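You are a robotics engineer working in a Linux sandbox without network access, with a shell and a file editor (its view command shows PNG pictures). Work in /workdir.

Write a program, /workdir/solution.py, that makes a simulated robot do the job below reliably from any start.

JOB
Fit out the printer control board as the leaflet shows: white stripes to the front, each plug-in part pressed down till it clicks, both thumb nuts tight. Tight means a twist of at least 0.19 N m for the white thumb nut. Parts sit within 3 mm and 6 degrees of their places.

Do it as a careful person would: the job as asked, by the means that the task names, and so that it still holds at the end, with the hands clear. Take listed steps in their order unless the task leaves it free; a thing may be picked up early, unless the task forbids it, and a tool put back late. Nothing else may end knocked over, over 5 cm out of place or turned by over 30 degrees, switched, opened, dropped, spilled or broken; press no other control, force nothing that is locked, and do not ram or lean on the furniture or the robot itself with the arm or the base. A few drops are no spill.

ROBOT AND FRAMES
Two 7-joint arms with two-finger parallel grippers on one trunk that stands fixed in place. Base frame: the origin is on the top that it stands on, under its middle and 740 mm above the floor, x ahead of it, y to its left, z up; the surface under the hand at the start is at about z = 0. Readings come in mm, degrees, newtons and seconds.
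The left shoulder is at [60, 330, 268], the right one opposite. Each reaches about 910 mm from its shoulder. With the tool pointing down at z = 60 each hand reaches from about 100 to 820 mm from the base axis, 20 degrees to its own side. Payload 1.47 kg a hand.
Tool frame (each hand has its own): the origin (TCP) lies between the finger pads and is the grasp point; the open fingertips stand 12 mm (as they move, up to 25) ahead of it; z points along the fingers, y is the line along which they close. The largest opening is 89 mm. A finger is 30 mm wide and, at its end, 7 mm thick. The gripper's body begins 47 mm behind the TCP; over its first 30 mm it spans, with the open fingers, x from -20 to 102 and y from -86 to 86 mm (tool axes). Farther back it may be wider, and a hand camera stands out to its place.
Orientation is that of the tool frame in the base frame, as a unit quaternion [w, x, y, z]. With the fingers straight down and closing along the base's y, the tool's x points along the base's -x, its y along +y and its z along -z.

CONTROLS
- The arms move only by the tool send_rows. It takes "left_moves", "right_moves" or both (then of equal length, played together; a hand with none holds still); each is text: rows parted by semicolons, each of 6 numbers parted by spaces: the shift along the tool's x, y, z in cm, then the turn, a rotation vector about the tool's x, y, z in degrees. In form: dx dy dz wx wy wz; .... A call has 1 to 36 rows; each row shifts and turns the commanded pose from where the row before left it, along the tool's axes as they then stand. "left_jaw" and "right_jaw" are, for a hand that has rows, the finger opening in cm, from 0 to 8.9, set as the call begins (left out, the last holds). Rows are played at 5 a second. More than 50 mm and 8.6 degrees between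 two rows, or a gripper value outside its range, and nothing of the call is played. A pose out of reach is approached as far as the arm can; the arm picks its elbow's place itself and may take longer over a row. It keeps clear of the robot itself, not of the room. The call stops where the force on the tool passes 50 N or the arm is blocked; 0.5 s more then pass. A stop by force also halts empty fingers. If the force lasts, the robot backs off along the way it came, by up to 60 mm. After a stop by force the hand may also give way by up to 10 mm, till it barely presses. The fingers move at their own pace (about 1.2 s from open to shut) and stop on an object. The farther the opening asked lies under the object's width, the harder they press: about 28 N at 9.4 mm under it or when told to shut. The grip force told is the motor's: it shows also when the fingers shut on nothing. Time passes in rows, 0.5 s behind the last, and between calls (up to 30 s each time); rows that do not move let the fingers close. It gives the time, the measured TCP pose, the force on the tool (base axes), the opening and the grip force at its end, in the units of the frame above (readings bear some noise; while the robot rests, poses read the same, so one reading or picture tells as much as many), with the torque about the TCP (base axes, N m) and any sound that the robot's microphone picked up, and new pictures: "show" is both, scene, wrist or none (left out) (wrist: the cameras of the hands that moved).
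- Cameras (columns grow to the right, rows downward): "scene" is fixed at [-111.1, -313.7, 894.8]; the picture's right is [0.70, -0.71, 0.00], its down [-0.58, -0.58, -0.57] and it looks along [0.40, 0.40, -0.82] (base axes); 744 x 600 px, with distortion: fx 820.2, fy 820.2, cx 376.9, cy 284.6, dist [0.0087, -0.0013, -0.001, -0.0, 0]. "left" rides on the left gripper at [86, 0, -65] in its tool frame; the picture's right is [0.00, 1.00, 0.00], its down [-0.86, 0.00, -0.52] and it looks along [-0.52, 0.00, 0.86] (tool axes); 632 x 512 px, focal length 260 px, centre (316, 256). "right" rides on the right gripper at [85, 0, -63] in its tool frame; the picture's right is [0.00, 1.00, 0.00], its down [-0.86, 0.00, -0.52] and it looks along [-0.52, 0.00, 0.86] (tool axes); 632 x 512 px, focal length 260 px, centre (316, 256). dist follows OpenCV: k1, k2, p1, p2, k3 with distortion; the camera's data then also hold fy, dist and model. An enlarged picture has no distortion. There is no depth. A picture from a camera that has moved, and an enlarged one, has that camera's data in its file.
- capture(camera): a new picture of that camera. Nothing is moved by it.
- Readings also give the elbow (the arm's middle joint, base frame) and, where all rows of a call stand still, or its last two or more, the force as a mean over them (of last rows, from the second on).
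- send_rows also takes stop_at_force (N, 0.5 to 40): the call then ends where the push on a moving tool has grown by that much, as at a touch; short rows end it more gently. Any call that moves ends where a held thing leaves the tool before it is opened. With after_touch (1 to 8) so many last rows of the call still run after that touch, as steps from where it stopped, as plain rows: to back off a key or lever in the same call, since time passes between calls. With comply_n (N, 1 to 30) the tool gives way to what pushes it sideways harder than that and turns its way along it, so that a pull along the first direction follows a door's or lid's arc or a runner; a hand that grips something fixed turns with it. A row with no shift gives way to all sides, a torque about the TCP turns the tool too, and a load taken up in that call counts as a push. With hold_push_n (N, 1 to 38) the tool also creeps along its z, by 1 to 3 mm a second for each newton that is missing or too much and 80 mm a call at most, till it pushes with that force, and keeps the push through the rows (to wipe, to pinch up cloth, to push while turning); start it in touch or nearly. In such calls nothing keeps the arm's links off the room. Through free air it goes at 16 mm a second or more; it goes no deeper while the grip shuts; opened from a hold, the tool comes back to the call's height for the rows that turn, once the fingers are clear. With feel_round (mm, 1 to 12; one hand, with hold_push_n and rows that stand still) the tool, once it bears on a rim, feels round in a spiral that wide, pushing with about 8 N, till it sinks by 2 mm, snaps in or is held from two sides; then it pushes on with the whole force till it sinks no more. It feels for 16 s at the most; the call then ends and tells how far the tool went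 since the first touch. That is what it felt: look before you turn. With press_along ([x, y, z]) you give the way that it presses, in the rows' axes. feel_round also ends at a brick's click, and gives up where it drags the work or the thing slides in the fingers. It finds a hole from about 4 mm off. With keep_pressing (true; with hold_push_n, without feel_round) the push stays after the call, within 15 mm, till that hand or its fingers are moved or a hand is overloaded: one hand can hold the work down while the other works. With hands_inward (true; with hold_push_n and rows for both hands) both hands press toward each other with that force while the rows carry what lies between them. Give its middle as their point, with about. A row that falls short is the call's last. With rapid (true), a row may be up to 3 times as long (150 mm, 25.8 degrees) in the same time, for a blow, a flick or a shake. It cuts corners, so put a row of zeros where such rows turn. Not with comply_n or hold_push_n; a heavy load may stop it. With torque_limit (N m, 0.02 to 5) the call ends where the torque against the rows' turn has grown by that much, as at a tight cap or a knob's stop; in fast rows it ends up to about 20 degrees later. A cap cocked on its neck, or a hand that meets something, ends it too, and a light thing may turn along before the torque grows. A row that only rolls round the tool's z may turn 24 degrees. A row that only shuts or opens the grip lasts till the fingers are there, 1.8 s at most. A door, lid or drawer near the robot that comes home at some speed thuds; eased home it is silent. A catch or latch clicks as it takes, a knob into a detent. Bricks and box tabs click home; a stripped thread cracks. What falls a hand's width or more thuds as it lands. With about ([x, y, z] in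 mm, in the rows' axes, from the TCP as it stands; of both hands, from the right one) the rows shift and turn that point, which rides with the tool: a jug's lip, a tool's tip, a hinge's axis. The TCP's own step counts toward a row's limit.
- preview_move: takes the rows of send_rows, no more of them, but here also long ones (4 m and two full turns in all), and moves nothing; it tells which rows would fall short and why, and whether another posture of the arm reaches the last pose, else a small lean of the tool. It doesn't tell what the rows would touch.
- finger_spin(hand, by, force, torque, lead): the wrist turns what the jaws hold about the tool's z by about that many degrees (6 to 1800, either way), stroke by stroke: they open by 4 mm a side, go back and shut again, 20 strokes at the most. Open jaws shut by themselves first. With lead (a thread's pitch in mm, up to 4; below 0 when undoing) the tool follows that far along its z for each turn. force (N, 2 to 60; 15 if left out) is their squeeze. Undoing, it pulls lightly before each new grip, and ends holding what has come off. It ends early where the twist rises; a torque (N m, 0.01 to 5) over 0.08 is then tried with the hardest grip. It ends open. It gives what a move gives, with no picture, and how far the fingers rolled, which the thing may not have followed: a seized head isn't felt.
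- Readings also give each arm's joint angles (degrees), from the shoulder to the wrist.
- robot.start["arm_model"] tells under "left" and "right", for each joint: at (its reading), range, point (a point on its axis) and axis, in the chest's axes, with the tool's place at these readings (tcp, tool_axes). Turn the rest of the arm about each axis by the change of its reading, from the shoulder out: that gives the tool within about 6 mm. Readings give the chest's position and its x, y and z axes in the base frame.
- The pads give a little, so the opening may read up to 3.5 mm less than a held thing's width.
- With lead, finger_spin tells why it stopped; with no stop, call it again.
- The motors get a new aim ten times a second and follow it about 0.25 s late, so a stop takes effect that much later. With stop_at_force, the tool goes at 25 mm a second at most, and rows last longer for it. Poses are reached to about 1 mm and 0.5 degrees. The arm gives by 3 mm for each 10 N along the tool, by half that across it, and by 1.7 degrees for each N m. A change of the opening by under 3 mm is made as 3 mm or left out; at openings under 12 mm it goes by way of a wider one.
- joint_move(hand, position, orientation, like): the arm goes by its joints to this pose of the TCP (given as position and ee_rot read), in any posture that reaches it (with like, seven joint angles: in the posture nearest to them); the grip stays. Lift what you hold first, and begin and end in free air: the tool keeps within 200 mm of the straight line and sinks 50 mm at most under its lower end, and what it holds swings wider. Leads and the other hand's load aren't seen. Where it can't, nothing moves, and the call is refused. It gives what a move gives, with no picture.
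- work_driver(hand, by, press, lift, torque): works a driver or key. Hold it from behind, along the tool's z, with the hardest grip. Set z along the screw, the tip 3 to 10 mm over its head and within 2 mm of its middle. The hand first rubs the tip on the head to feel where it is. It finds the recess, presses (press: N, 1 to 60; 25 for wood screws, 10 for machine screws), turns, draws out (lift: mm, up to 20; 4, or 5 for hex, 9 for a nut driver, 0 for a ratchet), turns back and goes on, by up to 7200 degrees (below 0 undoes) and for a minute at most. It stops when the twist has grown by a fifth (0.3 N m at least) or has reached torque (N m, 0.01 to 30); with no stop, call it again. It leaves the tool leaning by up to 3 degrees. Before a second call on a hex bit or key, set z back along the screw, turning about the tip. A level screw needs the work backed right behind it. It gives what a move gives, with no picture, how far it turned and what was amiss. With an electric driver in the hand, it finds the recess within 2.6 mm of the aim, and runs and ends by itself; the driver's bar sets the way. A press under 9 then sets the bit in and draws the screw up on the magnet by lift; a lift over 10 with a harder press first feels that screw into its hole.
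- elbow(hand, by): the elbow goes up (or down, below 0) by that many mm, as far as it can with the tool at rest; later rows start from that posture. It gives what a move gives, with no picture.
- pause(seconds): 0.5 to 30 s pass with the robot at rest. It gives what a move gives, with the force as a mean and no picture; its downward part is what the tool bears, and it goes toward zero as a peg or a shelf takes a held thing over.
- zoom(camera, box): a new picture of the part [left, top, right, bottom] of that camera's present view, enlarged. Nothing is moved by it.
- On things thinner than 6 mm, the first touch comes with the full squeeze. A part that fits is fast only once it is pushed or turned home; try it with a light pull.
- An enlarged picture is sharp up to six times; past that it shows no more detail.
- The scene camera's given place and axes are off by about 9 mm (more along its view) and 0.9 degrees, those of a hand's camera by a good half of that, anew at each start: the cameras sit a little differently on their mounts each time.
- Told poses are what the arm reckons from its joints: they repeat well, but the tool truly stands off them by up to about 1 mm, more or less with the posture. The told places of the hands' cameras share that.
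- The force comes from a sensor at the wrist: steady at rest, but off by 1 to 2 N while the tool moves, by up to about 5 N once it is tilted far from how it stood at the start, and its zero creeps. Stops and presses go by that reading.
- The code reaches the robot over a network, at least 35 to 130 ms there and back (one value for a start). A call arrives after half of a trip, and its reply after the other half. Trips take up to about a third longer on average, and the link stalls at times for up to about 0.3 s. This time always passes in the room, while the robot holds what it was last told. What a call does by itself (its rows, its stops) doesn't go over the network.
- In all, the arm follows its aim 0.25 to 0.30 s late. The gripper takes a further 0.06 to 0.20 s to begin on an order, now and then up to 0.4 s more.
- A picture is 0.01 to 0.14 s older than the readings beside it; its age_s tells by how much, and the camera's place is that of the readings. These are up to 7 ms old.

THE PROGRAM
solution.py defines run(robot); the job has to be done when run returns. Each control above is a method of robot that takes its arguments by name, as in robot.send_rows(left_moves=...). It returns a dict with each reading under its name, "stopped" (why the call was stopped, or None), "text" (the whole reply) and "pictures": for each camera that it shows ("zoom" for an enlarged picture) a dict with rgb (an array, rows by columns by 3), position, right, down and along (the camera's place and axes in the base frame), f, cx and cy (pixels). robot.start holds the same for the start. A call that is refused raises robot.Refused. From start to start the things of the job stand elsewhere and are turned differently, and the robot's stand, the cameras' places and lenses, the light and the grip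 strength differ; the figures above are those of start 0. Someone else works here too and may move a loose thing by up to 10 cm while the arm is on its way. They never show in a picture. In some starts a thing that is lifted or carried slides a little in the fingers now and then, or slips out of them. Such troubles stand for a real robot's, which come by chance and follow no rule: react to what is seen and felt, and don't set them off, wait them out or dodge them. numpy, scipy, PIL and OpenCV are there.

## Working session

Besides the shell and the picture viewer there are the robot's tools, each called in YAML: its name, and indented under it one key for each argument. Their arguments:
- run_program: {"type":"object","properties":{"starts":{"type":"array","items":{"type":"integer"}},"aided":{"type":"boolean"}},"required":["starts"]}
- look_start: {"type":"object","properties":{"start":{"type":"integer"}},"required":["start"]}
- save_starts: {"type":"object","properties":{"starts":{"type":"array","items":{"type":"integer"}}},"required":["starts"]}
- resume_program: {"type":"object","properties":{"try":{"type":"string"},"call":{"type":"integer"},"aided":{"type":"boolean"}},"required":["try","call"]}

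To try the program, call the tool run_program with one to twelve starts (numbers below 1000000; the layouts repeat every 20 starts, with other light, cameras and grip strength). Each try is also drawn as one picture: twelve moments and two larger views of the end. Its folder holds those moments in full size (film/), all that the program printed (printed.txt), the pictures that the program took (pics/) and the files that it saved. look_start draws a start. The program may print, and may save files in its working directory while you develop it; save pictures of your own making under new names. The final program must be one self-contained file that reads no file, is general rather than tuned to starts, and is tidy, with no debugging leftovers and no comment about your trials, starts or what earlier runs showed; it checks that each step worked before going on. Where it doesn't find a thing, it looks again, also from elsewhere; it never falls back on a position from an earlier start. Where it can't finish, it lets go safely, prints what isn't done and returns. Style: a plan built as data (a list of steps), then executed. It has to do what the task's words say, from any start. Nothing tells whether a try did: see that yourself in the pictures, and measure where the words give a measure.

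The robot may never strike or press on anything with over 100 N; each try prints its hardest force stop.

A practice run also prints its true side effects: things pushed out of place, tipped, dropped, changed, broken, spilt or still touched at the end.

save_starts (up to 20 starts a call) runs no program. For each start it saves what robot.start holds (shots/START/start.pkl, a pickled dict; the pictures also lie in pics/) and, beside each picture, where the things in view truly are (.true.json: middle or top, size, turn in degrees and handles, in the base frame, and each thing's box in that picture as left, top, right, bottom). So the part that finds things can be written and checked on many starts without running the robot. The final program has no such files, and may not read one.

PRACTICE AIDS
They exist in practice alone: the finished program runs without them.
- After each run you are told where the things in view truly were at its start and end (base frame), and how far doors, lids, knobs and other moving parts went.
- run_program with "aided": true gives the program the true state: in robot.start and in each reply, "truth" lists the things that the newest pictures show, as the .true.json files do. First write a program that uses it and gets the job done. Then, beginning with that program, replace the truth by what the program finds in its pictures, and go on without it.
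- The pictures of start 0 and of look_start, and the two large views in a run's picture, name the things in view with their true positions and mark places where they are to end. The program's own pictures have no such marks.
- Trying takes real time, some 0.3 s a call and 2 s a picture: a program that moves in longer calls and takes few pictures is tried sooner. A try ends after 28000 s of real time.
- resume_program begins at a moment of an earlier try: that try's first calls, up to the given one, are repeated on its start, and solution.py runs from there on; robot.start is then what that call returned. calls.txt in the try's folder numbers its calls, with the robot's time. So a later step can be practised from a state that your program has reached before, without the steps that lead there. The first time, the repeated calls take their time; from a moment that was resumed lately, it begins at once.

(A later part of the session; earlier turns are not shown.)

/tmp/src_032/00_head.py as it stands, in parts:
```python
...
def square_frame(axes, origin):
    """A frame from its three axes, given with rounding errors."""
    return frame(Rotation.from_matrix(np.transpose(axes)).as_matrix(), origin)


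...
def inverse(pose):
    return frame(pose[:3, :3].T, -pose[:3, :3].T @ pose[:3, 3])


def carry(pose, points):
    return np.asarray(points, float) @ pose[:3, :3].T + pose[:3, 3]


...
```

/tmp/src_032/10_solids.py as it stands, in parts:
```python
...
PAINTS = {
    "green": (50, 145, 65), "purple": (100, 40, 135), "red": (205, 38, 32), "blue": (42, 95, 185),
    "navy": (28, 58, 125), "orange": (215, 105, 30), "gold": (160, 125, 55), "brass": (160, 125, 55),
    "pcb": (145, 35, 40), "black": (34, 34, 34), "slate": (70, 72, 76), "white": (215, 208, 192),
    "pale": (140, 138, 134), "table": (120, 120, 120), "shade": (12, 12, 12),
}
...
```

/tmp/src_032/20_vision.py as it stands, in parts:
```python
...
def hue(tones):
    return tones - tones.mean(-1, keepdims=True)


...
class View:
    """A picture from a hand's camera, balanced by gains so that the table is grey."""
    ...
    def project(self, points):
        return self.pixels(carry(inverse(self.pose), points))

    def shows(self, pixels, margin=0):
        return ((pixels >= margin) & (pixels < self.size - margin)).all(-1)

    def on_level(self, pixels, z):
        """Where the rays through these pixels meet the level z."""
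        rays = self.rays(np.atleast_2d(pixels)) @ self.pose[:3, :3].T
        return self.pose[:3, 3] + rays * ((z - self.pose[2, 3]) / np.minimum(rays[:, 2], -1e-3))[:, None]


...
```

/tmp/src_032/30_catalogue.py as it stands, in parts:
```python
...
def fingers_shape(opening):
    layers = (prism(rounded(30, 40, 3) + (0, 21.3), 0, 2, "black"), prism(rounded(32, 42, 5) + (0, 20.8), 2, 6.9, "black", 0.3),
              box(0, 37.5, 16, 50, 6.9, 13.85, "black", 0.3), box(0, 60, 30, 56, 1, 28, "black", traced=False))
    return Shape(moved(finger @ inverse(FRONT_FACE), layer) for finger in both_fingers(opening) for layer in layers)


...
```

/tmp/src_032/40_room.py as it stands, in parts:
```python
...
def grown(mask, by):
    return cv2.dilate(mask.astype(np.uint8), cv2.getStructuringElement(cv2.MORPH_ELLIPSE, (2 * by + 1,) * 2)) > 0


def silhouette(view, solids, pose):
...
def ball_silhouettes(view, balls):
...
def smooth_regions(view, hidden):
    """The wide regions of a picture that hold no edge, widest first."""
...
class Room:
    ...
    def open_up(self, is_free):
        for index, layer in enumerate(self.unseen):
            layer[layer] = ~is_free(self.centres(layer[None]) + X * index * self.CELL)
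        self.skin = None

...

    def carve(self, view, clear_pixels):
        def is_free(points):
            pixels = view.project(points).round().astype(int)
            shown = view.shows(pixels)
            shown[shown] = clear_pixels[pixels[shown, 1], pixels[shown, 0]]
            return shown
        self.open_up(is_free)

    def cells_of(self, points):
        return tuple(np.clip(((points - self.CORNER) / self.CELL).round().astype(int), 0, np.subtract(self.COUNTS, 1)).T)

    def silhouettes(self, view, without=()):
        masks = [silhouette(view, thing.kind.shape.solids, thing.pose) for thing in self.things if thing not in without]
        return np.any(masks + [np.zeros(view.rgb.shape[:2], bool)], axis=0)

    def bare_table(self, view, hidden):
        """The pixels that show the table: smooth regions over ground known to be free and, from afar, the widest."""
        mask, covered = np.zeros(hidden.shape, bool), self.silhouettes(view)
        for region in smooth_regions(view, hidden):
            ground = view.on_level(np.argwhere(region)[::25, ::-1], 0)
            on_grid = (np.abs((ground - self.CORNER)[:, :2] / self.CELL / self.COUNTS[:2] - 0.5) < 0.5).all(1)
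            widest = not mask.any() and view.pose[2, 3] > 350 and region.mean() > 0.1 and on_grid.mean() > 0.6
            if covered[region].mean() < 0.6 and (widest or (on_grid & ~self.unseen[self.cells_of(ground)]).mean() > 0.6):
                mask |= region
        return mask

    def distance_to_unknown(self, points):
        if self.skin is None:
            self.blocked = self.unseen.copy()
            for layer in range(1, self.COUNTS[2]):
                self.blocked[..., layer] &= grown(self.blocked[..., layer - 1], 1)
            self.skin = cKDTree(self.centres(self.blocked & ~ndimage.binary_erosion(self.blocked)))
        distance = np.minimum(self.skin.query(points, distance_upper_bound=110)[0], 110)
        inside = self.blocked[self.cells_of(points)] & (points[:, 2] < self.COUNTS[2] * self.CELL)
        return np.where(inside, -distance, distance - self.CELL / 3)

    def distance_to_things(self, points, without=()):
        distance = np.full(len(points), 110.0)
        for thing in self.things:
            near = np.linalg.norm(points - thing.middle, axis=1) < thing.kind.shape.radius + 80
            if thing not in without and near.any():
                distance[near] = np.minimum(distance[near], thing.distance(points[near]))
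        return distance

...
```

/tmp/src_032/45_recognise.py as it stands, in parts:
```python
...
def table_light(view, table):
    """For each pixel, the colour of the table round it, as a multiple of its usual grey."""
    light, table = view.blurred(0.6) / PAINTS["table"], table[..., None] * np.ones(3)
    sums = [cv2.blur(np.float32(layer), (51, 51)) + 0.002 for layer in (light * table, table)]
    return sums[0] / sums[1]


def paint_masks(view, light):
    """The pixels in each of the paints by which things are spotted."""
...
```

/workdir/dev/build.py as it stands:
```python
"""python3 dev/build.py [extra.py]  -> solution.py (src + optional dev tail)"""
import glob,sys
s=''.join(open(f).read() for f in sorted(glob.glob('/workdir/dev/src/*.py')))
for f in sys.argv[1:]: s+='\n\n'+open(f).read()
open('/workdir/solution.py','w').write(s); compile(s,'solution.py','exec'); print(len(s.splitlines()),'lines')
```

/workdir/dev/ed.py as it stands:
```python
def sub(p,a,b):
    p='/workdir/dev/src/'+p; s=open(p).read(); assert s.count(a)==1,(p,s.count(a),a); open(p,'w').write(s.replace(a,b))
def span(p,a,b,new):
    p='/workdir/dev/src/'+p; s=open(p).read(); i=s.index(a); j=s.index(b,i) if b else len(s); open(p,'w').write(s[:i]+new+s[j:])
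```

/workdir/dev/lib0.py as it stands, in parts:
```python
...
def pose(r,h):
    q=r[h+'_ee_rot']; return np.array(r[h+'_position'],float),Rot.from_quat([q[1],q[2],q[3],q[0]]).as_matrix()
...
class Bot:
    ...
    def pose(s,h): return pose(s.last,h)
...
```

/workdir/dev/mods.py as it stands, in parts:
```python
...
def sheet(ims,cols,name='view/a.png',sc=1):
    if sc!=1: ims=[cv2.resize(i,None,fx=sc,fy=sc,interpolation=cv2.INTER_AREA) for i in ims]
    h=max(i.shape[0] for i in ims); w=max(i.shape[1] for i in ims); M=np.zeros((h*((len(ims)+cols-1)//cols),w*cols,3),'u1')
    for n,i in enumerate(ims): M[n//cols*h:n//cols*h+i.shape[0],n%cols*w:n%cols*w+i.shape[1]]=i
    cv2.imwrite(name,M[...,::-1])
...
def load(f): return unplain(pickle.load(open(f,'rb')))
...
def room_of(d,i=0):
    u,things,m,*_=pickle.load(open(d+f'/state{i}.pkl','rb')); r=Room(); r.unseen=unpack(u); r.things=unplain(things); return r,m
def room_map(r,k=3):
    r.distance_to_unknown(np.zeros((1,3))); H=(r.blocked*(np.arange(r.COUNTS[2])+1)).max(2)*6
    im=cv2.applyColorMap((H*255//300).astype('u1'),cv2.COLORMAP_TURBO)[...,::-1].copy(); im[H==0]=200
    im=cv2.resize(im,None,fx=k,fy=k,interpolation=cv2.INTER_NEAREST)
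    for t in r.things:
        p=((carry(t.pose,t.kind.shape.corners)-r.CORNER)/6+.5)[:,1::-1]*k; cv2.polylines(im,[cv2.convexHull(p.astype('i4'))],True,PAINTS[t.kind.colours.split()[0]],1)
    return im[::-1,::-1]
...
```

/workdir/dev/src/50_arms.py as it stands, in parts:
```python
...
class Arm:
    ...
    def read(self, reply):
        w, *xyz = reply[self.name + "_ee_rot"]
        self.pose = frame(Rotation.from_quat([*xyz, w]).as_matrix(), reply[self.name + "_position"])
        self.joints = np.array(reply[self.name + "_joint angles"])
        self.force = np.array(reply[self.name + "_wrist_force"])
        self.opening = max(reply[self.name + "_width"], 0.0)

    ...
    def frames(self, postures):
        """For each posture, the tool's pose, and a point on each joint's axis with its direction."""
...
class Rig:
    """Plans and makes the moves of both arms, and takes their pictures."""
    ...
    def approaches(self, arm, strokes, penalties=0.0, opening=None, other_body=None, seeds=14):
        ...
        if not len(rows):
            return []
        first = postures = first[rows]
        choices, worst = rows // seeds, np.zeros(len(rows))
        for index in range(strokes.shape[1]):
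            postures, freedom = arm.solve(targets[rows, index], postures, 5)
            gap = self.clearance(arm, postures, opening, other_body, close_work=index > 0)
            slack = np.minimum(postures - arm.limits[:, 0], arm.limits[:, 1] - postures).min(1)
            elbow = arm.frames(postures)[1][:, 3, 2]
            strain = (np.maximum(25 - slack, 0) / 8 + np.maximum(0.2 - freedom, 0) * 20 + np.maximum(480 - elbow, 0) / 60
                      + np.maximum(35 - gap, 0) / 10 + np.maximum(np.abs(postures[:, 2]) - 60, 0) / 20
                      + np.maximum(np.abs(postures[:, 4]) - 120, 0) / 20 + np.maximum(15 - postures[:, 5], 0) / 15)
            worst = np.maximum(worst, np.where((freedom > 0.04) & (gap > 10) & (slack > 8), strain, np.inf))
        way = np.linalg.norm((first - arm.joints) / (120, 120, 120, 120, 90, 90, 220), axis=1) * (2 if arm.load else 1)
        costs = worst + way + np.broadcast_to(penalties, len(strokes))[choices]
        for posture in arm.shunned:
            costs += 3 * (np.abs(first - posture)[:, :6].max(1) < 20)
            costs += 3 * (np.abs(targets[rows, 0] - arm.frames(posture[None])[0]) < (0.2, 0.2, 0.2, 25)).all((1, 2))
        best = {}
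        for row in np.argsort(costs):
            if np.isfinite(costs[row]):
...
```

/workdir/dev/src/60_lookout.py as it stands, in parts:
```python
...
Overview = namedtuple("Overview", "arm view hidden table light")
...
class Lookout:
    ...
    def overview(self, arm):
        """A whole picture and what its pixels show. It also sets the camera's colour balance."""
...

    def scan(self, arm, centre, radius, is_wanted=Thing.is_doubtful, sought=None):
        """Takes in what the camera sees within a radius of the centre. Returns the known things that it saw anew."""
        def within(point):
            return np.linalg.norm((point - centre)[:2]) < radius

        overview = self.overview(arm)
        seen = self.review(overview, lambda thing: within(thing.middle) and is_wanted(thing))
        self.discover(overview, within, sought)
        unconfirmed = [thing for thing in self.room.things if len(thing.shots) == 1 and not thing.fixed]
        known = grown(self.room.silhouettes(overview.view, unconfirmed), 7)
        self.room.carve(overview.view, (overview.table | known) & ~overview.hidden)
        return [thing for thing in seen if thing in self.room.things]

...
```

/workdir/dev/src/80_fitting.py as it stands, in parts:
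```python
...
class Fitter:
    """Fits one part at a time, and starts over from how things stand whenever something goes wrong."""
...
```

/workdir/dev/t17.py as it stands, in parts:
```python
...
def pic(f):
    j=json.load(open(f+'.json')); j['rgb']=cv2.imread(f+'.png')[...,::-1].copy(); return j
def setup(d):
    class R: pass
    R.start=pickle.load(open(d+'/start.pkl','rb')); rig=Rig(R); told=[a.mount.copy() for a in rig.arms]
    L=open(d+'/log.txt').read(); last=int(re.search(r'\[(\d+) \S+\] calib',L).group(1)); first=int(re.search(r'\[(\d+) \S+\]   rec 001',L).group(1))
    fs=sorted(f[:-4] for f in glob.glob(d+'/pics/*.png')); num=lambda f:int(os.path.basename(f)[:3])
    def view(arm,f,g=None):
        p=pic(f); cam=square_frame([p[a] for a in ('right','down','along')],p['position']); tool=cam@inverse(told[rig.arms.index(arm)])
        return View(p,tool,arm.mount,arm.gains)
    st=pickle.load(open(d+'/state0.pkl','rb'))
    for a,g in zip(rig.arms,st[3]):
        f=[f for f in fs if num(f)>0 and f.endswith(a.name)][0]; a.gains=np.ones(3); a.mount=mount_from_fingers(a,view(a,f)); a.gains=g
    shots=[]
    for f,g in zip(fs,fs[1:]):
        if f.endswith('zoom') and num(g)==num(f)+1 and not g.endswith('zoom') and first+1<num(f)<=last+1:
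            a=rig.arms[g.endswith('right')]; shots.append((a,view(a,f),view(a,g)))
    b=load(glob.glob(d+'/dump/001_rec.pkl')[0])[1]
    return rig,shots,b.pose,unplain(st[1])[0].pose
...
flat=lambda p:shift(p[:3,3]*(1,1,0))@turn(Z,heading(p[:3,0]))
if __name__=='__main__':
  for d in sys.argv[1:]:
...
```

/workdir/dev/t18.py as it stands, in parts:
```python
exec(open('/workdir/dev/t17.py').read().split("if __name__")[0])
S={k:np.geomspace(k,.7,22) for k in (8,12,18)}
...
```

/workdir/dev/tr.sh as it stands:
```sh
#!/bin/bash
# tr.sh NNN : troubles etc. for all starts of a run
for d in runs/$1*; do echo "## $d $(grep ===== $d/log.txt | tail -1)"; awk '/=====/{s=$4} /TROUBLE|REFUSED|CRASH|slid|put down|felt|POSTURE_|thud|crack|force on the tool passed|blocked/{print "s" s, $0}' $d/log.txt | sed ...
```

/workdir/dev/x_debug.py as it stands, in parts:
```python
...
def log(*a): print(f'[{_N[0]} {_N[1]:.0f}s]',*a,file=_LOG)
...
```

View /workdir/view/a.png

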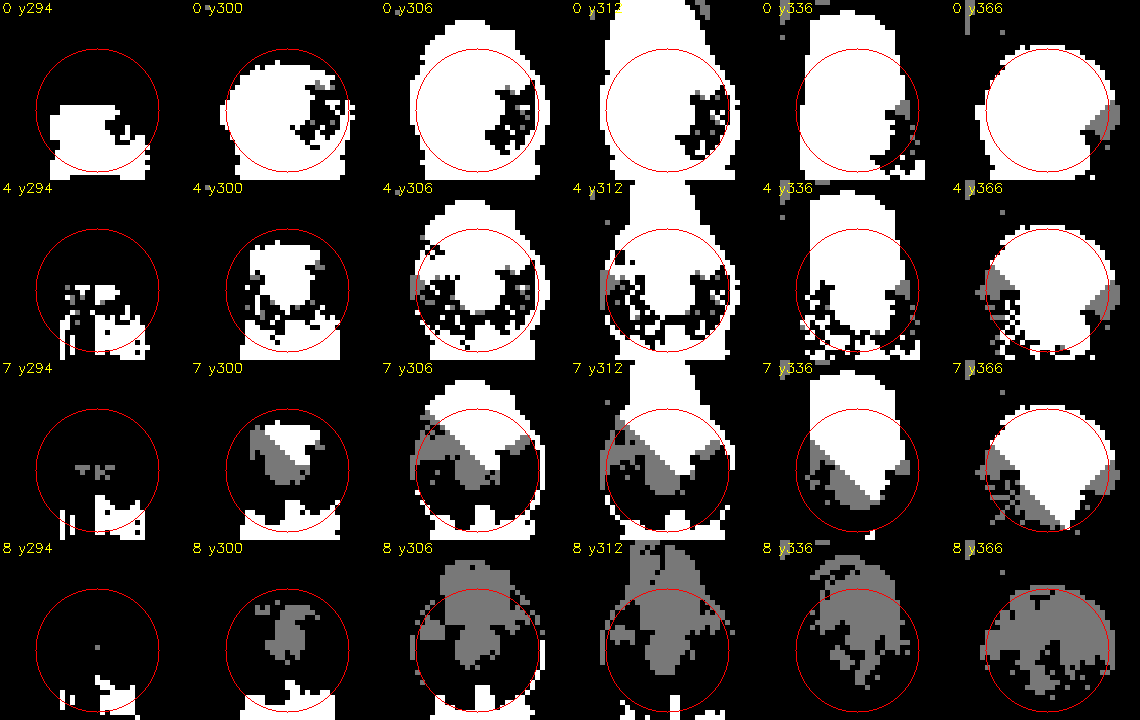

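```bash
cd /workdir && cat > dev/t19.py <<'E'
"""table masks of wide pictures of a run"""
exec(open('/workdir/dev/t17.py').read().split("def setup")[0])
def wides(d):
    class R: pass
    R.start=pickle.load(open(d+'/start.pkl','rb')); rig=Rig(R); told=[a.mount.copy() for a in rig.arms]; st=pickle.load(open(d+'/state0.pkl','rb'))
    for f in sorted(glob.glob(d+'/pics/*_left.png')+glob.glob(d+'/pics/*_right.png'),key=lambda f:int(os.path.basename(f).split('_')[0])):
        i=int('right' in os.path.basename(f)); p=pic(f[:-4]); cam=square_frame([p[a] for a in ('right','down','along')],p['position'])
        v=View(p,cam@inverse(told[i]),st[2][i],st[3][i]); hid=np.zeros(v.rgb.shape[:2],bool); hid[int(v.project(carry(v.tool,(22,0,-32)))[1]):]=True
        yield os.path.basename(f),v,hid
if __name__=='__main__':
    rows=[]
    for d in sys.argv[1:]:
        d='runs/'+d; r,_=room_of(d,0)
        for name,v,hid in wides(d):
            m=r.bare_table(v,hid); lab,n=ndimage.label(m)
            for k in range(1,n+1):
                c=np.log(np.median(v.rgb[lab==k],0)*v.gains/PAINTS['table']); rows.append((c.mean(),np.linalg.norm(hue(c)),(lab==k).sum(),v,lab==k,name))
    A=np.array([r[:3] for r in rows]); h=np.histogram(A[:,0],np.arange(-2.4,.9,.15)); print([(round(float(b),2),int(a)) for a,b in zip(*h)]); print(np.histogram(A[:,1],np.arange(0,.5,.04))[0])
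    ims=[]; rng=np.random.default_rng(0)
    for lo,hi in ((-3,-1.1),(-1.1,-.7),(-.7,-.45),(-.45,-.25),(.12,.25),(.25,1)):
        c=[r for r in rows if lo<r[0]<=hi and r[2]>500]
        for i in list(rng.permutation(len(c))[:6])+[None]*max(0,6-len(c)):
            if i is None: ims.append(np.zeros((5,5,3),'u1')); continue
            b,hh,n,v,m,name=c[i]; im=v.rgb.copy(); cv2.drawContours(im,cv2.findContours(m.astype('u1'),0,1)[0],-1,(255,255,0),2); cv2.putText(im,f'{b:.2f} {hh:.2f}',(5,500),0,1.5,(255,0,255),3); ims.append(im)
    sheet(ims,6,sc=.36)
E
python3 dev/t19.py 040_start15 040_start16 040_start17 040_start22 029_start10 029_start13
```

```text
[(-2.4, 2), (-2.25, 19), (-2.1, 25), (-1.95, 48), (-1.8, 107), (-1.65, 158), (-1.5, 113), (-1.35, 71), (-1.2, 36), (-1.05, 23), (-0.9, 28), (-0.75, 69), (-0.6, 25), (-0.45, 28), (-0.3, 111), (-0.15, 222), (-0.0, 284), (0.15, 100), (0.3, 81), (0.45, 11), (0.6, 3)]
[624 331 322 152  78  41  10   5   3   0   1   0]
```

View /workdir/view/a.png

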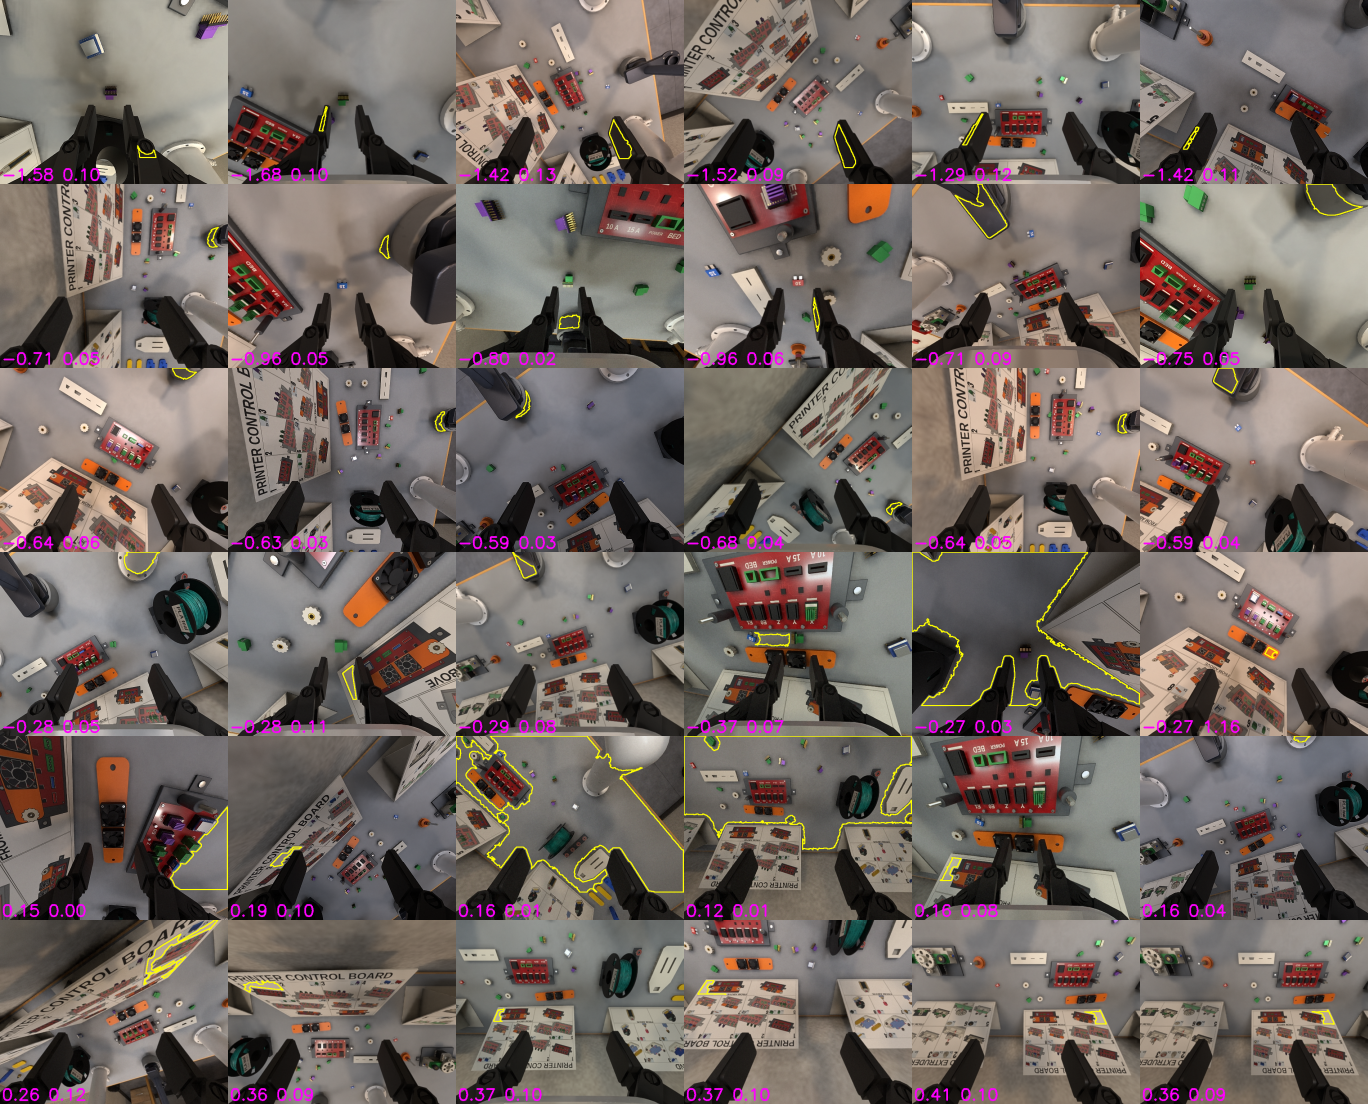

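```bash
cd /workdir && python3 - <<'E'
exec(open('dev/ed.py').read())
span('40_room.py','    def carve(self','    def cells_of','''    def carve(self, view, pixel_mask, is_meant=lambda points: True):
        """Frees the cells that lie on the lines of sight through these pixels."""
        def is_free(points):
            pixels = view.project(points).round().astype(int)
            free = view.shows(pixels)
            free[free] = pixel_mask[pixels[free, 1], pixels[free, 0]]
            free[free] = is_meant(points[free])
            return free
        self.open_up(is_free)

''')
span('40_room.py','    def bare_table','    def distance_to_unknown','''    def bare_table(self, view, hidden):
        """The pixels that show the table: smooth regions of its shade over free ground and, from afar, the widest."""
        mask, covered = np.zeros(hidden.shape, bool), self.silhouettes(view)
        for region in smooth_regions(view, hidden):
            ground = view.on_level(np.argwhere(region)[::25, ::-1], 0)
            on_grid = (np.abs((ground - self.CORNER)[:, :2] / self.CELL / self.COUNTS[:2] - 0.5) < 0.5).all(1)
            widest = not mask.any() and view.pose[2, 3] > 350 and region.mean() > 0.1 and on_grid.mean() > 0.6
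            shade = np.mean(np.median(view.rgb[region], axis=0) * view.gains / PAINTS["table"])
            alike = 0.5 < shade < 1.65 if region.mean() > 0.08 else 0.64 < shade < 1.12
            over_free = (on_grid & ~self.unseen[self.cells_of(ground)]).mean() > 0.6
            if covered[region].mean() < 0.6 and (widest or alike and over_free):
                mask |= region
        return mask

''')
sub('60_lookout.py','''        unconfirmed = [thing for thing in self.room.things if len(thing.shots) == 1 and not thing.fixed]
        known = grown(self.room.silhouettes(overview.view, unconfirmed), 7)
        self.room.carve(overview.view, (overview.table | known) & ~overview.hidden)
        return''','''        self.clear_up(overview)
        return''')
sub('60_lookout.py','''    def scan(self''','''    def clear_up(self, overview):
        """Frees the space in front of the table and of known things that show their colours, and close round these."""
        room, (_, view, hidden, table, light) = self.room, overview
        unconfirmed = [thing for thing in room.things if len(thing.shots) == 1 and not thing.fixed]
        for name, mask in paint_masks(view, light).items():
            table = table | mask & room.silhouettes(view, unconfirmed + [thing for thing in room.things if name not in thing.kind.colours])
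        room.carve(view, table & ~hidden)
        room.carve(view, grown(room.silhouettes(view, unconfirmed), 7) & ~hidden,
                   lambda points: room.distance_to_things(points, unconfirmed) < 20)

    def scan(self''')
E
cat > dev/t20.py <<'E'
"""replay the carving of a run"""
exec(open('/workdir/dev/t19.py').read().split("if __name__")[0])
import re
def replay(d):
    class R: pass
    R.start=pickle.load(open(d+'/start.pkl','rb')); f=Fitter(R); room=f.room
    marks=[(int(a),int(b)) for a,b in re.findall(r'\[(\d+) \S+\] ===== (\d+)',open(d+'/log.txt').read())]; out={}
    for name,v,hid in wides(d):
        n=int(name.split('_')[0])
        if n==0: continue
        i=max([b for a,b in marks if a*1.06<=n]+[0]); room.things=room_of(d,i)[0].things
        hid|=grown(silhouette(v,fingers_shape(88).solids,v.tool),5)&(v.rgb.mean(2)<70)|ball_silhouettes(v,f.rig.stand)
        t=room.bare_table(v,hid)
        if t.mean()>.05: v=View(v.picture,v.tool,inverse(v.tool)@v.pose,PAINTS['table']/np.median(v.rgb[t],axis=0))
        f.lookout.clear_up(Overview(None,v,hid,t,table_light(v,t)))
        if n<=marks[0][0]*1.06: out[0]=room_map(room)
    out[1]=room_map(room); return [room_map(room_of(d,0)[0]),out[0],room_map(room_of(d,15)[0]),out[1]]
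sheet([i[:,60:-60] for d in sys.argv[1:] for i in replay('runs/'+d)],4,sc=.64)
E
time python3 dev/t20.py 040_start15 040_start16 029_start10 029_start13
```

```text
real	1m0.715s
user	0m59.927s
sys	0m1.823s
```

View /workdir/view/a.png

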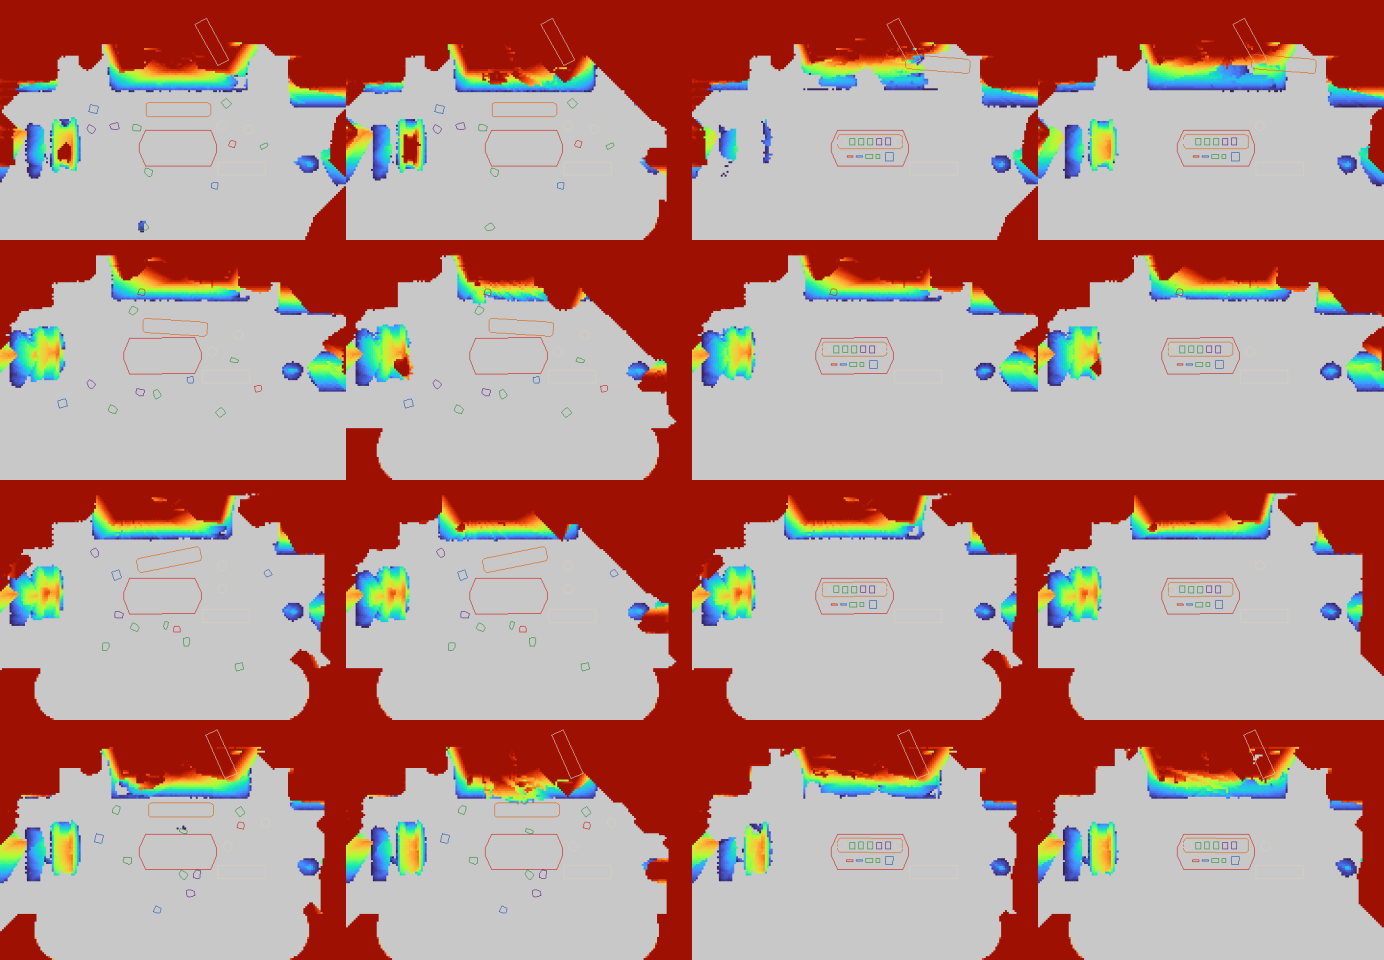

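```bash
cd /workdir && python3 - <<'E'
exec(open('dev/ed.py').read())
span('50_arms.py','            elbow = arm.frames(postures)','            worst = np.max','''            elbow, (_, _, upper_roll, bend, fore_roll, wrist, _) = arm.frames(postures)[1][:, 3, 2], postures.T
            strain = np.maximum([(25 - slack) / 8, (0.2 - freedom) * 20, (480 - elbow) / 60, (35 - gap) / 10, (bend - 162) / 3,
                                 (abs(upper_roll) - 60) / 20, (abs(fore_roll) - 120) / 20, (15 - wrist) / 15], 0).sum(0)
''')
E
python3 dev/build.py dev/x_debug.py
```

```text
2243 lines
```

run_program:
  starts: [40,23,24,25,26,27]

```text
start 40: the program ran to its end; ended at 1374 s after 783 calls; force stops 0; side effects: none; picture: runs/041_start40/film.png
truly, at the start (base frame, mm): orange fan bridge middle [482.0, -112.0, 8.0], turned 99.0 degrees; green motor driver middle [220.0, 358.0, 7.0], turned 115.0 degrees; green motor driver middle [475.0, 210.0, 7.0], turned -136.0 degrees; green motor driver middle [197.0, 116.0, 7.0], turned 124.0 degrees; purple motor driver middle [229.0, 268.0, 7.0], turned 44.0 degrees; purple motor driver middle [331.0, 261.0, 7.0], turned 2.0 degrees; blue radio module middle [461.0, 280.0, 7.0], turned -16.0 degrees; red fuse middle [232.0, -41.0, 3.0], turned -88.0 degrees; blue fuse middle [180.0, -181.0, 3.0], turned -35.0 degrees; wide terminal block middle [350.0, -211.0, 6.0], turned -106.0 degrees; narrow terminal block middle [289.0, 41.0, 6.0], turned 67.0 degrees; white thumb nut middle [474.0, 41.0, 8.0], turned -113.0 degrees; white thumb nut middle [372.0, -80.0, 8.0], turned -63.0 degrees; clogged drive shaft middle [305.0, -330.0, 39.0], turned -90.0 degrees; white plug holder middle [290.0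, -120.0, 5.0], turned -90.0 degrees; orange shaft holder middle [305.0, -330.0, 8.0], turned -90.0 degrees
truly, at the end (base frame, mm): orange fan bridge middle [375.0, 80.0, 54.0], turned 90.0 degrees; green motor driver middle [375.0, 108.0, 27.0], turned -90.0 degrees; green motor driver middle [375.0, 80.0, 27.0], turned -90.0 degrees; green motor driver middle [375.0, 136.0, 27.0], turned -90.0 degrees; purple motor driver middle [375.0, 52.0, 27.0], turned -90.0 degrees; purple motor driver middle [375.0, 24.0, 27.0], turned -90.0 degrees; blue radio module middle [328.0, 20.0, 22.0], turned -90.0 degrees; red fuse middle [328.0, 143.0, 24.0], turned -90.0 degrees; blue fuse middle [328.0, 114.0, 24.0], turned 90.0 degrees; wide terminal block middle [328.0, 83.0, 25.0], turned -90.0 degrees; narrow terminal block middle [328.0, 56.0, 25.0], turned -90.0 degrees; white thumb nut middle [375.0, 170.0, 58.0], turned -130.0 degrees; white thumb nut middle [375.0, -10.0, 58.0], turned -68.0 degrees; teal filament spool middle [365.0, 435.0, 84.0], turned 0.0 degrees; black thumb nut middle [290.0, -438.0, 64.0], turned -90.0 degrees; small white gear middle [331.0, -500.0, 67.0], turned 0.0 degrees
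The board is fitted out.

start 23: the program ran to its end; ended at 1756 s after 965 calls; force stops 0; side effects: none; picture: runs/041_start23/film.png
truly, at the start (base frame, mm): orange fan bridge middle [476.0, 59.0, 8.0], turned -79.0 degrees; green motor driver middle [252.0, 32.0, 7.0], turned -168.0 degrees; green motor driver middle [498.0, 279.0, 7.0], turned 67.0 degrees; green motor driver middle [249.0, 246.0, 7.0], turned 155.0 degrees; purple motor driver middle [389.0, 167.0, 7.0], turned 15.0 degrees; purple motor driver middle [459.0, -148.0, 7.0], turned 95.0 degrees; blue radio module middle [122.0, 41.0, 7.0], turned 9.0 degrees; red fuse middle [271.0, 107.0, 3.0], turned 94.0 degrees; blue fuse middle [500.0, -97.0, 3.0], turned 104.0 degrees; wide terminal block middle [176.0, 16.0, 6.0], turned -78.0 degrees; narrow terminal block middle [519.0, -319.0, 6.0], turned -140.0 degrees; white thumb nut middle [387.0, -180.0, 8.0], turned -54.0 degrees; white thumb nut middle [380.0, -289.0, 8.0], turned -84.0 degrees; teal filament spool middle [365.0, 335.0, 84.0], turned 0.0 degrees; white plug holder middle [290.0, -220.0, 5.0], turned -90.0 degrees; grey spool chock middle [365.0, 335.0, 11.0], turned -90.0 degrees
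truly, at the end (base frame, mm): orange fan bridge middle [375.0, -20.0, 54.0], turned -90.0 degrees; green motor driver middle [375.0, 8.0, 27.0], turned -90.0 degrees; green motor driver middle [375.0, -20.0, 27.0], turned -90.0 degrees; green motor driver middle [375.0, 36.0, 27.0], turned -90.0 degrees; purple motor driver middle [375.0, -48.0, 27.0], turned -90.0 degrees; purple motor driver middle [375.0, -76.0, 27.0], turned -90.0 degrees; blue radio module middle [328.0, -80.0, 22.0], turned -89.0 degrees; red fuse middle [328.0, 44.0, 24.0], turned 90.0 degrees; blue fuse middle [328.0, 14.0, 25.0], turned 90.0 degrees; wide terminal block middle [328.0, -17.0, 25.0], turned -90.0 degrees; narrow terminal block middle [328.0, -44.0, 25.0], turned -90.0 degrees; white thumb nut middle [375.0, -110.0, 58.0], turned -69.0 degrees; white thumb nut middle [375.0, 70.0, 58.0], turned -68.0 degrees; teal filament spool middle [365.0, 335.0, 84.0], turned 0.0 degrees; black thumb nut middle [290.0, -538.0, 64.0], turned -90.0 degrees; small white gear middle [331.0, -600.0, 67.0], turned 0.0 degrees
The board is fitted out.

start 24: the program ran to its end; ended at 785 s after 490 calls; force stops 0; side effects: none; picture: runs/041_start24/film.png
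truly, at the start (base frame, mm): orange fan bridge middle [427.0, -14.0, 8.0], turned -89.0 degrees; green motor driver middle [215.0, 229.0, 7.0], turned 81.0 degrees; green motor driver middle [151.0, 320.0, 7.0], turned 166.0 degrees; green motor driver middle [197.0, 412.0, 7.0], turned 125.0 degrees; purple motor driver middle [235.0, 142.0, 8.0], turned 48.0 degrees; purple motor driver middle [273.0, 332.0, 7.0], turned 3.0 degrees; blue radio module middle [417.0, 263.0, 7.0], turned 129.0 degrees; red fuse middle [140.0, -88.0, 3.0], turned -29.0 degrees; blue fuse middle [177.0, -159.0, 3.0], turned 103.0 degrees; wide terminal block middle [125.0, 82.0, 6.0], turned 162.0 degrees; narrow terminal block middle [212.0, -10.0, 6.0], turned 60.0 degrees; white thumb nut middle [330.0, -103.0, 8.0], turned 10.0 degrees; white thumb nut middle [426.0, -174.0, 8.0], turned -86.0 degrees; leaflet middle [584.0, 80.0, 133.0], turned -90.0 degrees; teal filament spool middle [315.0, 435.0, 84.0], turned 0.0 degrees; white plug holder middle [240.0, -120.0, 5.0], turned -90.0 degrees
truly, at the end (base frame, mm): orange fan bridge middle [427.0, -14.0, 8.0], turned -89.0 degrees; green motor driver middle [215.0, 229.0, 7.0], turned 81.0 degrees; green motor driver middle [151.0, 320.0, 7.0], turned 166.0 degrees; green motor driver middle [345.0, -227.0, 7.0], turned 89.0 degrees; purple motor driver middle [235.0, 142.0, 8.0], turned 48.0 degrees; purple motor driver middle [273.0, 332.0, 7.0], turned 3.0 degrees; blue radio module middle [417.0, 263.0, 7.0], turned 129.0 degrees; red fuse middle [140.0, -88.0, 3.0], turned -29.0 degrees; blue fuse middle [177.0, -159.0, 3.0], turned 103.0 degrees; wide terminal block middle [125.0, 82.0, 6.0], turned 162.0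 degrees; narrow terminal block middle [212.0, -10.0, 6.0], turned 60.0 degrees; white thumb nut middle [330.0, -103.0, 8.0], turned 10.0 degrees; white thumb nut middle [426.0, -174.0, 8.0], turned -86.0 degrees; teal filament spool middle [315.0, 435.0, 84.0], turned 0.0 degrees; small white gear middle [281.0, -500.0, 67.0], turned 0.0 degrees; black thumb nut middle [240.0, -438.0, 64.0], turned -90.0 degrees
Stopped: the green driver does not lie where and as it did.
Not done: plug green driver (X); plug green driver (Y); plug green driver (Z); plug purple driver (E0); plug purple driver (E1); plug red fuse (10 A); plug blue fuse (15 A); plug wide terminal block (POWER); plug narrow terminal block (BED); plug radio module (front right); lay fan bridge (both studs); lay thumb nut (left stud); tighten thumb nut (left stud); lay thumb nut (right stud); tighten thumb nut (right stud).

start 25: the program ran to its end; ended at 1406 s after 786 calls; force stops 0; side effects: none; picture: runs/041_start25/film.png
truly, at the start (base frame, mm): orange fan bridge middle [475.0, -3.0, 8.0], turned -87.0 degrees; green motor driver middle [329.0, 262.0, 7.0], turned -124.0 degrees; green motor driver middle [238.0, 156.0, 7.0], turned 44.0 degrees; green motor driver middle [287.0, 21.0, 8.0], turned -37.0 degrees; purple motor driver middle [212.0, -10.0, 7.0], turned 69.0 degrees; purple motor driver middle [325.0, 158.0, 7.0], turned 68.0 degrees; blue radio module middle [428.0, 146.0, 7.0], turned 137.0 degrees; red fuse middle [355.0, -261.0, 3.0], turned -128.0 degrees; blue fuse middle [445.0, -261.0, 3.0], turned -68.0 degrees; wide terminal block middle [191.0, 39.0, 6.0], turned 153.0 degrees; narrow terminal block middle [419.0, -42.0, 6.0], turned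 -94.0 degrees; white thumb nut middle [269.0, -74.0, 8.0], turned -104.0 degrees; white thumb nut middle [395.0, -180.0, 8.0], turned 72.0 degrees; leaflet middle [622.0, -13.0, 133.0], turned -88.0 degrees; teal filament spool middle [365.0, 335.0, 84.0], turned 0.0 degrees; white plug holder middle [290.0, -220.0, 5.0], turned -90.0 degrees
truly, at the end (base frame, mm): orange fan bridge middle [375.0, -20.0, 54.0], turned -90.0 degrees; green motor driver middle [375.0, -20.0, 27.0], turned -90.0 degrees; green motor driver middle [375.0, 36.0, 27.0], turned -90.0 degrees; green motor driver middle [375.0, 8.0, 27.0], turned -90.0 degrees; purple motor driver middle [375.0, -48.0, 27.0], turned -90.0 degrees; blue radio module middle [328.0, -80.0, 22.0], turned -91.0 degrees; red fuse middle [328.0, 44.0, 24.0], turned 90.0 degrees; blue fuse middle [328.0, 14.0, 24.0], turned 90.0 degrees; wide terminal block middle [328.0, -17.0, 25.0], turned -90.0 degrees; narrow terminal block middle [328.0, -44.0, 25.0], turned -90.0 degrees; white thumb nut middle [375.0, -110.0, 58.0], turned -96.0 degrees; white thumb nut middle [375.0, 70.0, 58.0], turned 81.0 degrees; teal filament spool middle [365.0, 335.0, 84.0], turned 0.0 degrees; black thumb nut middle [290.0, -538.0, 64.0], turned -90.0 degrees; small white gear middle [331.0, -600.0, 67.0], turned 0.0 degrees; big white gear middle [290.0, -600.0, 69.0], turned -90.0 degrees
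The board is fitted out.

start 26: the program ran to its end; ended at 1553 s after 830 calls; force stops 0; side effects: none; picture: runs/041_start26/film.png
truly, at the start (base frame, mm): orange fan bridge middle [439.0, 4.0, 8.0], turned -88.0 degrees; green motor driver middle [217.0, 0.0, 7.0], turned -58.0 degrees; green motor driver middle [226.0, -125.0, 7.0], turned -125.0 degrees; green motor driver middle [143.0, 216.0, 7.0], turned -16.0 degrees; purple motor driver middle [291.0, 114.0, 7.0], turned -136.0 degrees; purple motor driver middle [227.0, 91.0, 7.0], turned 58.0 degrees; blue radio module middle [402.0, 213.0, 7.0], turned 18.0 degrees; red fuse middle [362.0, -237.0, 3.0], turned 40.0 degrees; blue fuse middle [339.0, 103.0, 4.0], turned -100.0 degrees; wide terminal block middle [283.0, -12.0, 6.0], turned -134.0 degrees; narrow terminal block middle [428.0, -209.0, 6.0], turned 87.0 degrees; white thumb nut middle [376.0, -136.0, 8.0], turned -100.0 degrees; white thumb nut middle [438.0, -156.0, 8.0], turned 150.0 degrees; teal filament spool middle [365.0, 335.0, 84.0], turned 0.0 degrees; white plug holder middle [290.0, -220.0, 5.0], turned -90.0 degrees; leaflet middle [634.0, -20.0, 133.0], turned -90.0 degrees
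truly, at the end (base frame, mm): orange fan bridge middle [376.0, -20.0, 54.0], turned -90.0 degrees; blue radio module middle [328.0, -80.0, 23.0], turned -89.0 degrees; red fuse middle [328.0, 43.0, 24.0], turned -89.0 degrees; blue fuse middle [328.0, 14.0, 25.0], turned 90.0 degrees; wide terminal block middle [328.0, -17.0, 25.0], turned -90.0 degrees; narrow terminal block middle [328.0, -44.0, 25.0], turned -90.0 degrees; white thumb nut middle [375.0, -110.0, 58.0], turned -128.0 degrees; white thumb nut middle [375.0, 70.0, 58.0], turned 114.0 degrees; teal filament spool middle [365.0, 335.0, 84.0], turned 0.0 degrees; black thumb nut middle [290.0, -538.0, 64.0], turned -90.0 degrees; small white gear middle [331.0, -600.0, 67.0], turned 0.0 degrees; big white gear middle [290.0, -600.0, 69.0], turned -90.0 degrees; clogged drive shaft middle [305.0, -430.0, 39.0], turned -90.0 degrees; green bearing cover middle [290.0, -600.0, 51.0], turned -90.0 degrees; new drive shaft middle [290.0, -600.0, 50.0], turned -90.0 degrees; orange shaft holder middle [305.0, -430.0, 8.0], turned -90.0 degrees
The board is fitted out.

start 27: the program ran to its end; ended at 1249 s after 739 calls; force stops 0; side effects: none; picture: runs/041_start27/film.png
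truly, at the start (base frame, mm): orange fan bridge middle [477.0, 38.0, 8.0], turned -81.0 degrees; green motor driver middle [466.0, 243.0, 7.0], turned -117.0 degrees; green motor driver middle [257.0, 262.0, 7.0], turned -47.0 degrees; green motor driver middle [328.0, 257.0, 7.0], turned 27.0 degrees; purple motor driver middle [248.0, 83.0, 7.0], turned -20.0 degrees; purple motor driver middle [458.0, 310.0, 7.0], turned -7.0 degrees; blue radio module middle [393.0, 305.0, 7.0], turned -139.0 degrees; red fuse middle [418.0, -225.0, 3.0], turned 70.0 degrees; blue fuse middle [266.0, 143.0, 3.0], turned -93.0 degrees; wide terminal block middle [472.0, -195.0, 6.0], turned -89.0 degrees; narrow terminal block middle [210.0, -89.0, 6.0], turned 31.0 degrees; white thumb nut middle [403.0, -57.0, 8.0], turned -136.0 degrees; white thumb nut middle [476.0, -108.0, 8.0], turned -129.0 degrees; leaflet middle [634.0, 80.0, 133.0], turned -90.0 degrees; teal filament spool middle [365.0, 435.0, 84.0], turned 0.0 degrees; white plug holder middle [290.0, -120.0, 5.0], turned -90.0 degrees
truly, at the end (base frame, mm): orange fan bridge middle [375.0, 80.0, 54.0], turned -90.0 degrees; green motor driver middle [375.0, 80.0, 27.0], turned -90.0 degrees; green motor driver middle [375.0, 136.0, 27.0], turned -90.0 degrees; green motor driver middle [375.0, 108.0, 27.0], turned -90.0 degrees; purple motor driver middle [375.0, 52.0, 27.0], turned -90.0 degrees; purple motor driver middle [375.0, 24.0, 27.0], turned -90.0 degrees; blue radio module middle [328.0, 20.0, 23.0], turned -91.0 degrees; red fuse middle [328.0, 143.0, 24.0], turned 89.0 degrees; blue fuse middle [328.0, 114.0, 24.0], turned 91.0 degrees; wide terminal block middle [328.0, 83.0, 25.0], turned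 -90.0 degrees; narrow terminal block middle [328.0, 56.0, 25.0], turned -90.0 degrees; white thumb nut middle [375.0, -10.0, 58.0], turned -156.0 degrees; white thumb nut middle [375.0, 170.0, 58.0], turned -129.0 degrees; teal filament spool middle [365.0, 435.0, 84.0], turned 0.0 degrees; black thumb nut middle [290.0, -438.0, 64.0], turned -90.0 degrees; small white gear middle [331.0, -500.0, 67.0], turned 0.0 degrees
The board is fitted out.
```

```bash
cd /workdir; bash dev/tr.sh 041 120 | grep -v "slid?"; for d in runs/041*; do grep calib -A6 $d/log.txt | grep -o "0\.[0-9]\{5,\}" | head -1; done
```

```text
## runs/041_start23 [963 1753s] ===== 15 END cpu 280 real 1357
s0 [148 175s] TROUBLE the green driver has slid in the fingers
s1 [204 259s] TROUBLE the green driver has slid in the fingers
s2 [246 334s] put down left [184.02 -100. 9.81]
s3 [334 457s] TROUBLE the purple driver has slid in the fingers
s3 [358 501s] felt [0.35 -0.15 1.22 0.41 2.34 0.53] [0. -0.1 2.]
s5 [426 597s] TROUBLE the red fuse slipped out of the fingers
s5 [468 668s] felt [-0.22 0.03 2.88 -0.33 1.03 0.9] [-2. -7.7 8.3]
s6 [521 749s] felt [-1.33 -0.39 3.76 0.42 -2.05 -0.34] [0.4 -0.1 0.3]
s7 [568 810s] TROUBLE the wide terminal block has slid in the fingers
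s8 [616 890s] put down right [228.24 116.77 6.25]
s9 [695 1022s] put down right [220. 125. 0.3]
s9 [711 1047s] TROUBLE the radio module slipped out of the fingers
s9 [759 1136s] put down right [220. 125. 14.6]
s9 [815 1232s] felt [0.24 0.06 2.25 0.57 -0.41 1.07] [3.3 -1. 6.9]
s11 [868 1306s] TROUBLE the thumb nut has slid in the fingers
s11 [871 1325s] REFUSED joint_move it found no way there; nothing moved left [70 -32 19 130 -19 85 -81] [42 -59 4 96 -31
## runs/041_start24 [110 116s] ===== 0 green driver cpu 44 real 163
s0 [125 144s] TROUBLE the green driver does not lie where and as it did
s0 [175 224s] TROUBLE the fingers met something on their way to the green driver
s0 [202 274s] TROUBLE the green driver does not lie where and as it did
s0 [225 319s] TROUBLE the green driver does not lie where and as it did
s0 [282 415s] TROUBLE the fingers met something on their way to the green driver
s0 [302 453s] TROUBLE the green driver does not lie where and as it did
s0 [331 503s] TROUBLE the green driver does not lie where and as it did
s0 [375 575s] TROUBLE the fingers met something on their way to the green driver
s0 [400 618s] put down left [345. -257.73 4.98]
s0 [430 677s] TROUBLE the fingers met something on their way to the green driver
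s0 [439 696s] TROUBLE the fingers met something on their way to the green driver
s0 [464 739s] TROUBLE the green driver does not lie where and as it did
s0 [486 778s] TROUBLE the green driver does not lie where and as it did
## runs/041_start25 [785 1402s] ===== 15 END cpu 227 real 1138
s1 [180 228s] put down right [252.76 182.76 9.81]
s2 [278 369s] TROUBLE the green driver has slid in the fingers
s5 [427 576s] felt [-1.08 -0.04 3.96 -0.62 1.14 0.9] [0.1 -7.9 7.8]
s6 [471 647s] felt [-0.8 -0.2 2.69 -0.51 0.2 1.43] [4.6 8.8 7.]
s8 [547 769s] put down left [331.65 175.01 6.25]
s9 [634 888s] felt [-0.71 -0.02 3.2 0.52 0.89 -0.72] [-0.1 -0.9 0.9]
## runs/041_start26 [829 1551s] ===== 15 END cpu 254 real 1216
s0 [131 159s] put down right [237.24 182.76 9.81]
s5 [399 526s] felt [0.53 -1.03 2.31 0.1 -0.86 -0.41] [-1.5 -2.5 8.6]
s6 [492 693s] felt [-0.6 -0.12 2.09 -0.88 0.19 1.25] [6. 3.8 6.6]
s7 [517 751s] put down right [231.65 125. 6.54]
s8 [597 862s] TROUBLE the narrow terminal block lies askew in the fingers
s8 [599 878s] put down left [195.01 -100.01 0.3]
s9 [668 993s] felt [-0.31 -0.21 0.83 0.02 0.13 0.91] [0. 0.1 2.6]
## runs/041_start27 [738 1247s] ===== 15 END cpu 167 real 987
s3 [274 336s] put down left [177.76 -117.24 9.81]
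s5 [421 539s] felt [0.62 -0.9 4.02 -0.22 0.72 -0.47] [0. 0.4 1.3]
s6 [467 604s] felt [-0.09 0.38 2.31 -0.79 2.11 0.53] [0.3 -0.2 0.3]
s9 [597 778s] felt [-0.32 0.13 3.86 -0.19 -1.1 -0.72] [0.5 -0.1 0.1]
## runs/041_start40 [781 1371s] ===== 15 END cpu 181 real 1038
s1 [167 195s] REFUSED joint_move it found no way there; nothing moved left [65 -15 -23 144 116 -8 99] [63 9 -15 134 79 3
s3 [269 331s] TROUBLE the purple driver slipped out of the fingers
s5 [412 513s] felt [1.38 -0.66 3.43 0.37 0.16 0.69] [-0.5 -0.5 0.3]
s6 [459 584s] felt [0.75 -0.04 2.86 -0.67 0.18 0.64] [-0.3 -6.7 11.5]
s8 [530 690s] put down left [203.23 108.24 6.25]
s8 [569 744s] TROUBLE the narrow terminal block lies askew in the fingers
s8 [571 759s] put down left [370.01 -225.01 0.3]
s8 [596 790s] TROUBLE the narrow terminal block has slid in the fingers
s8 [608 817s] TROUBLE the narrow terminal block has slid in the fingers
s9 [663 916s] felt [0.04 -0.28 2.95 1.5 -1.51 -1.05] [12. -10.7 2.4]
0.885974386668724
0.906359083320686
0.8725325172149961
0.8332058148431523
0.8881011097410604
0.9037540553066584
```

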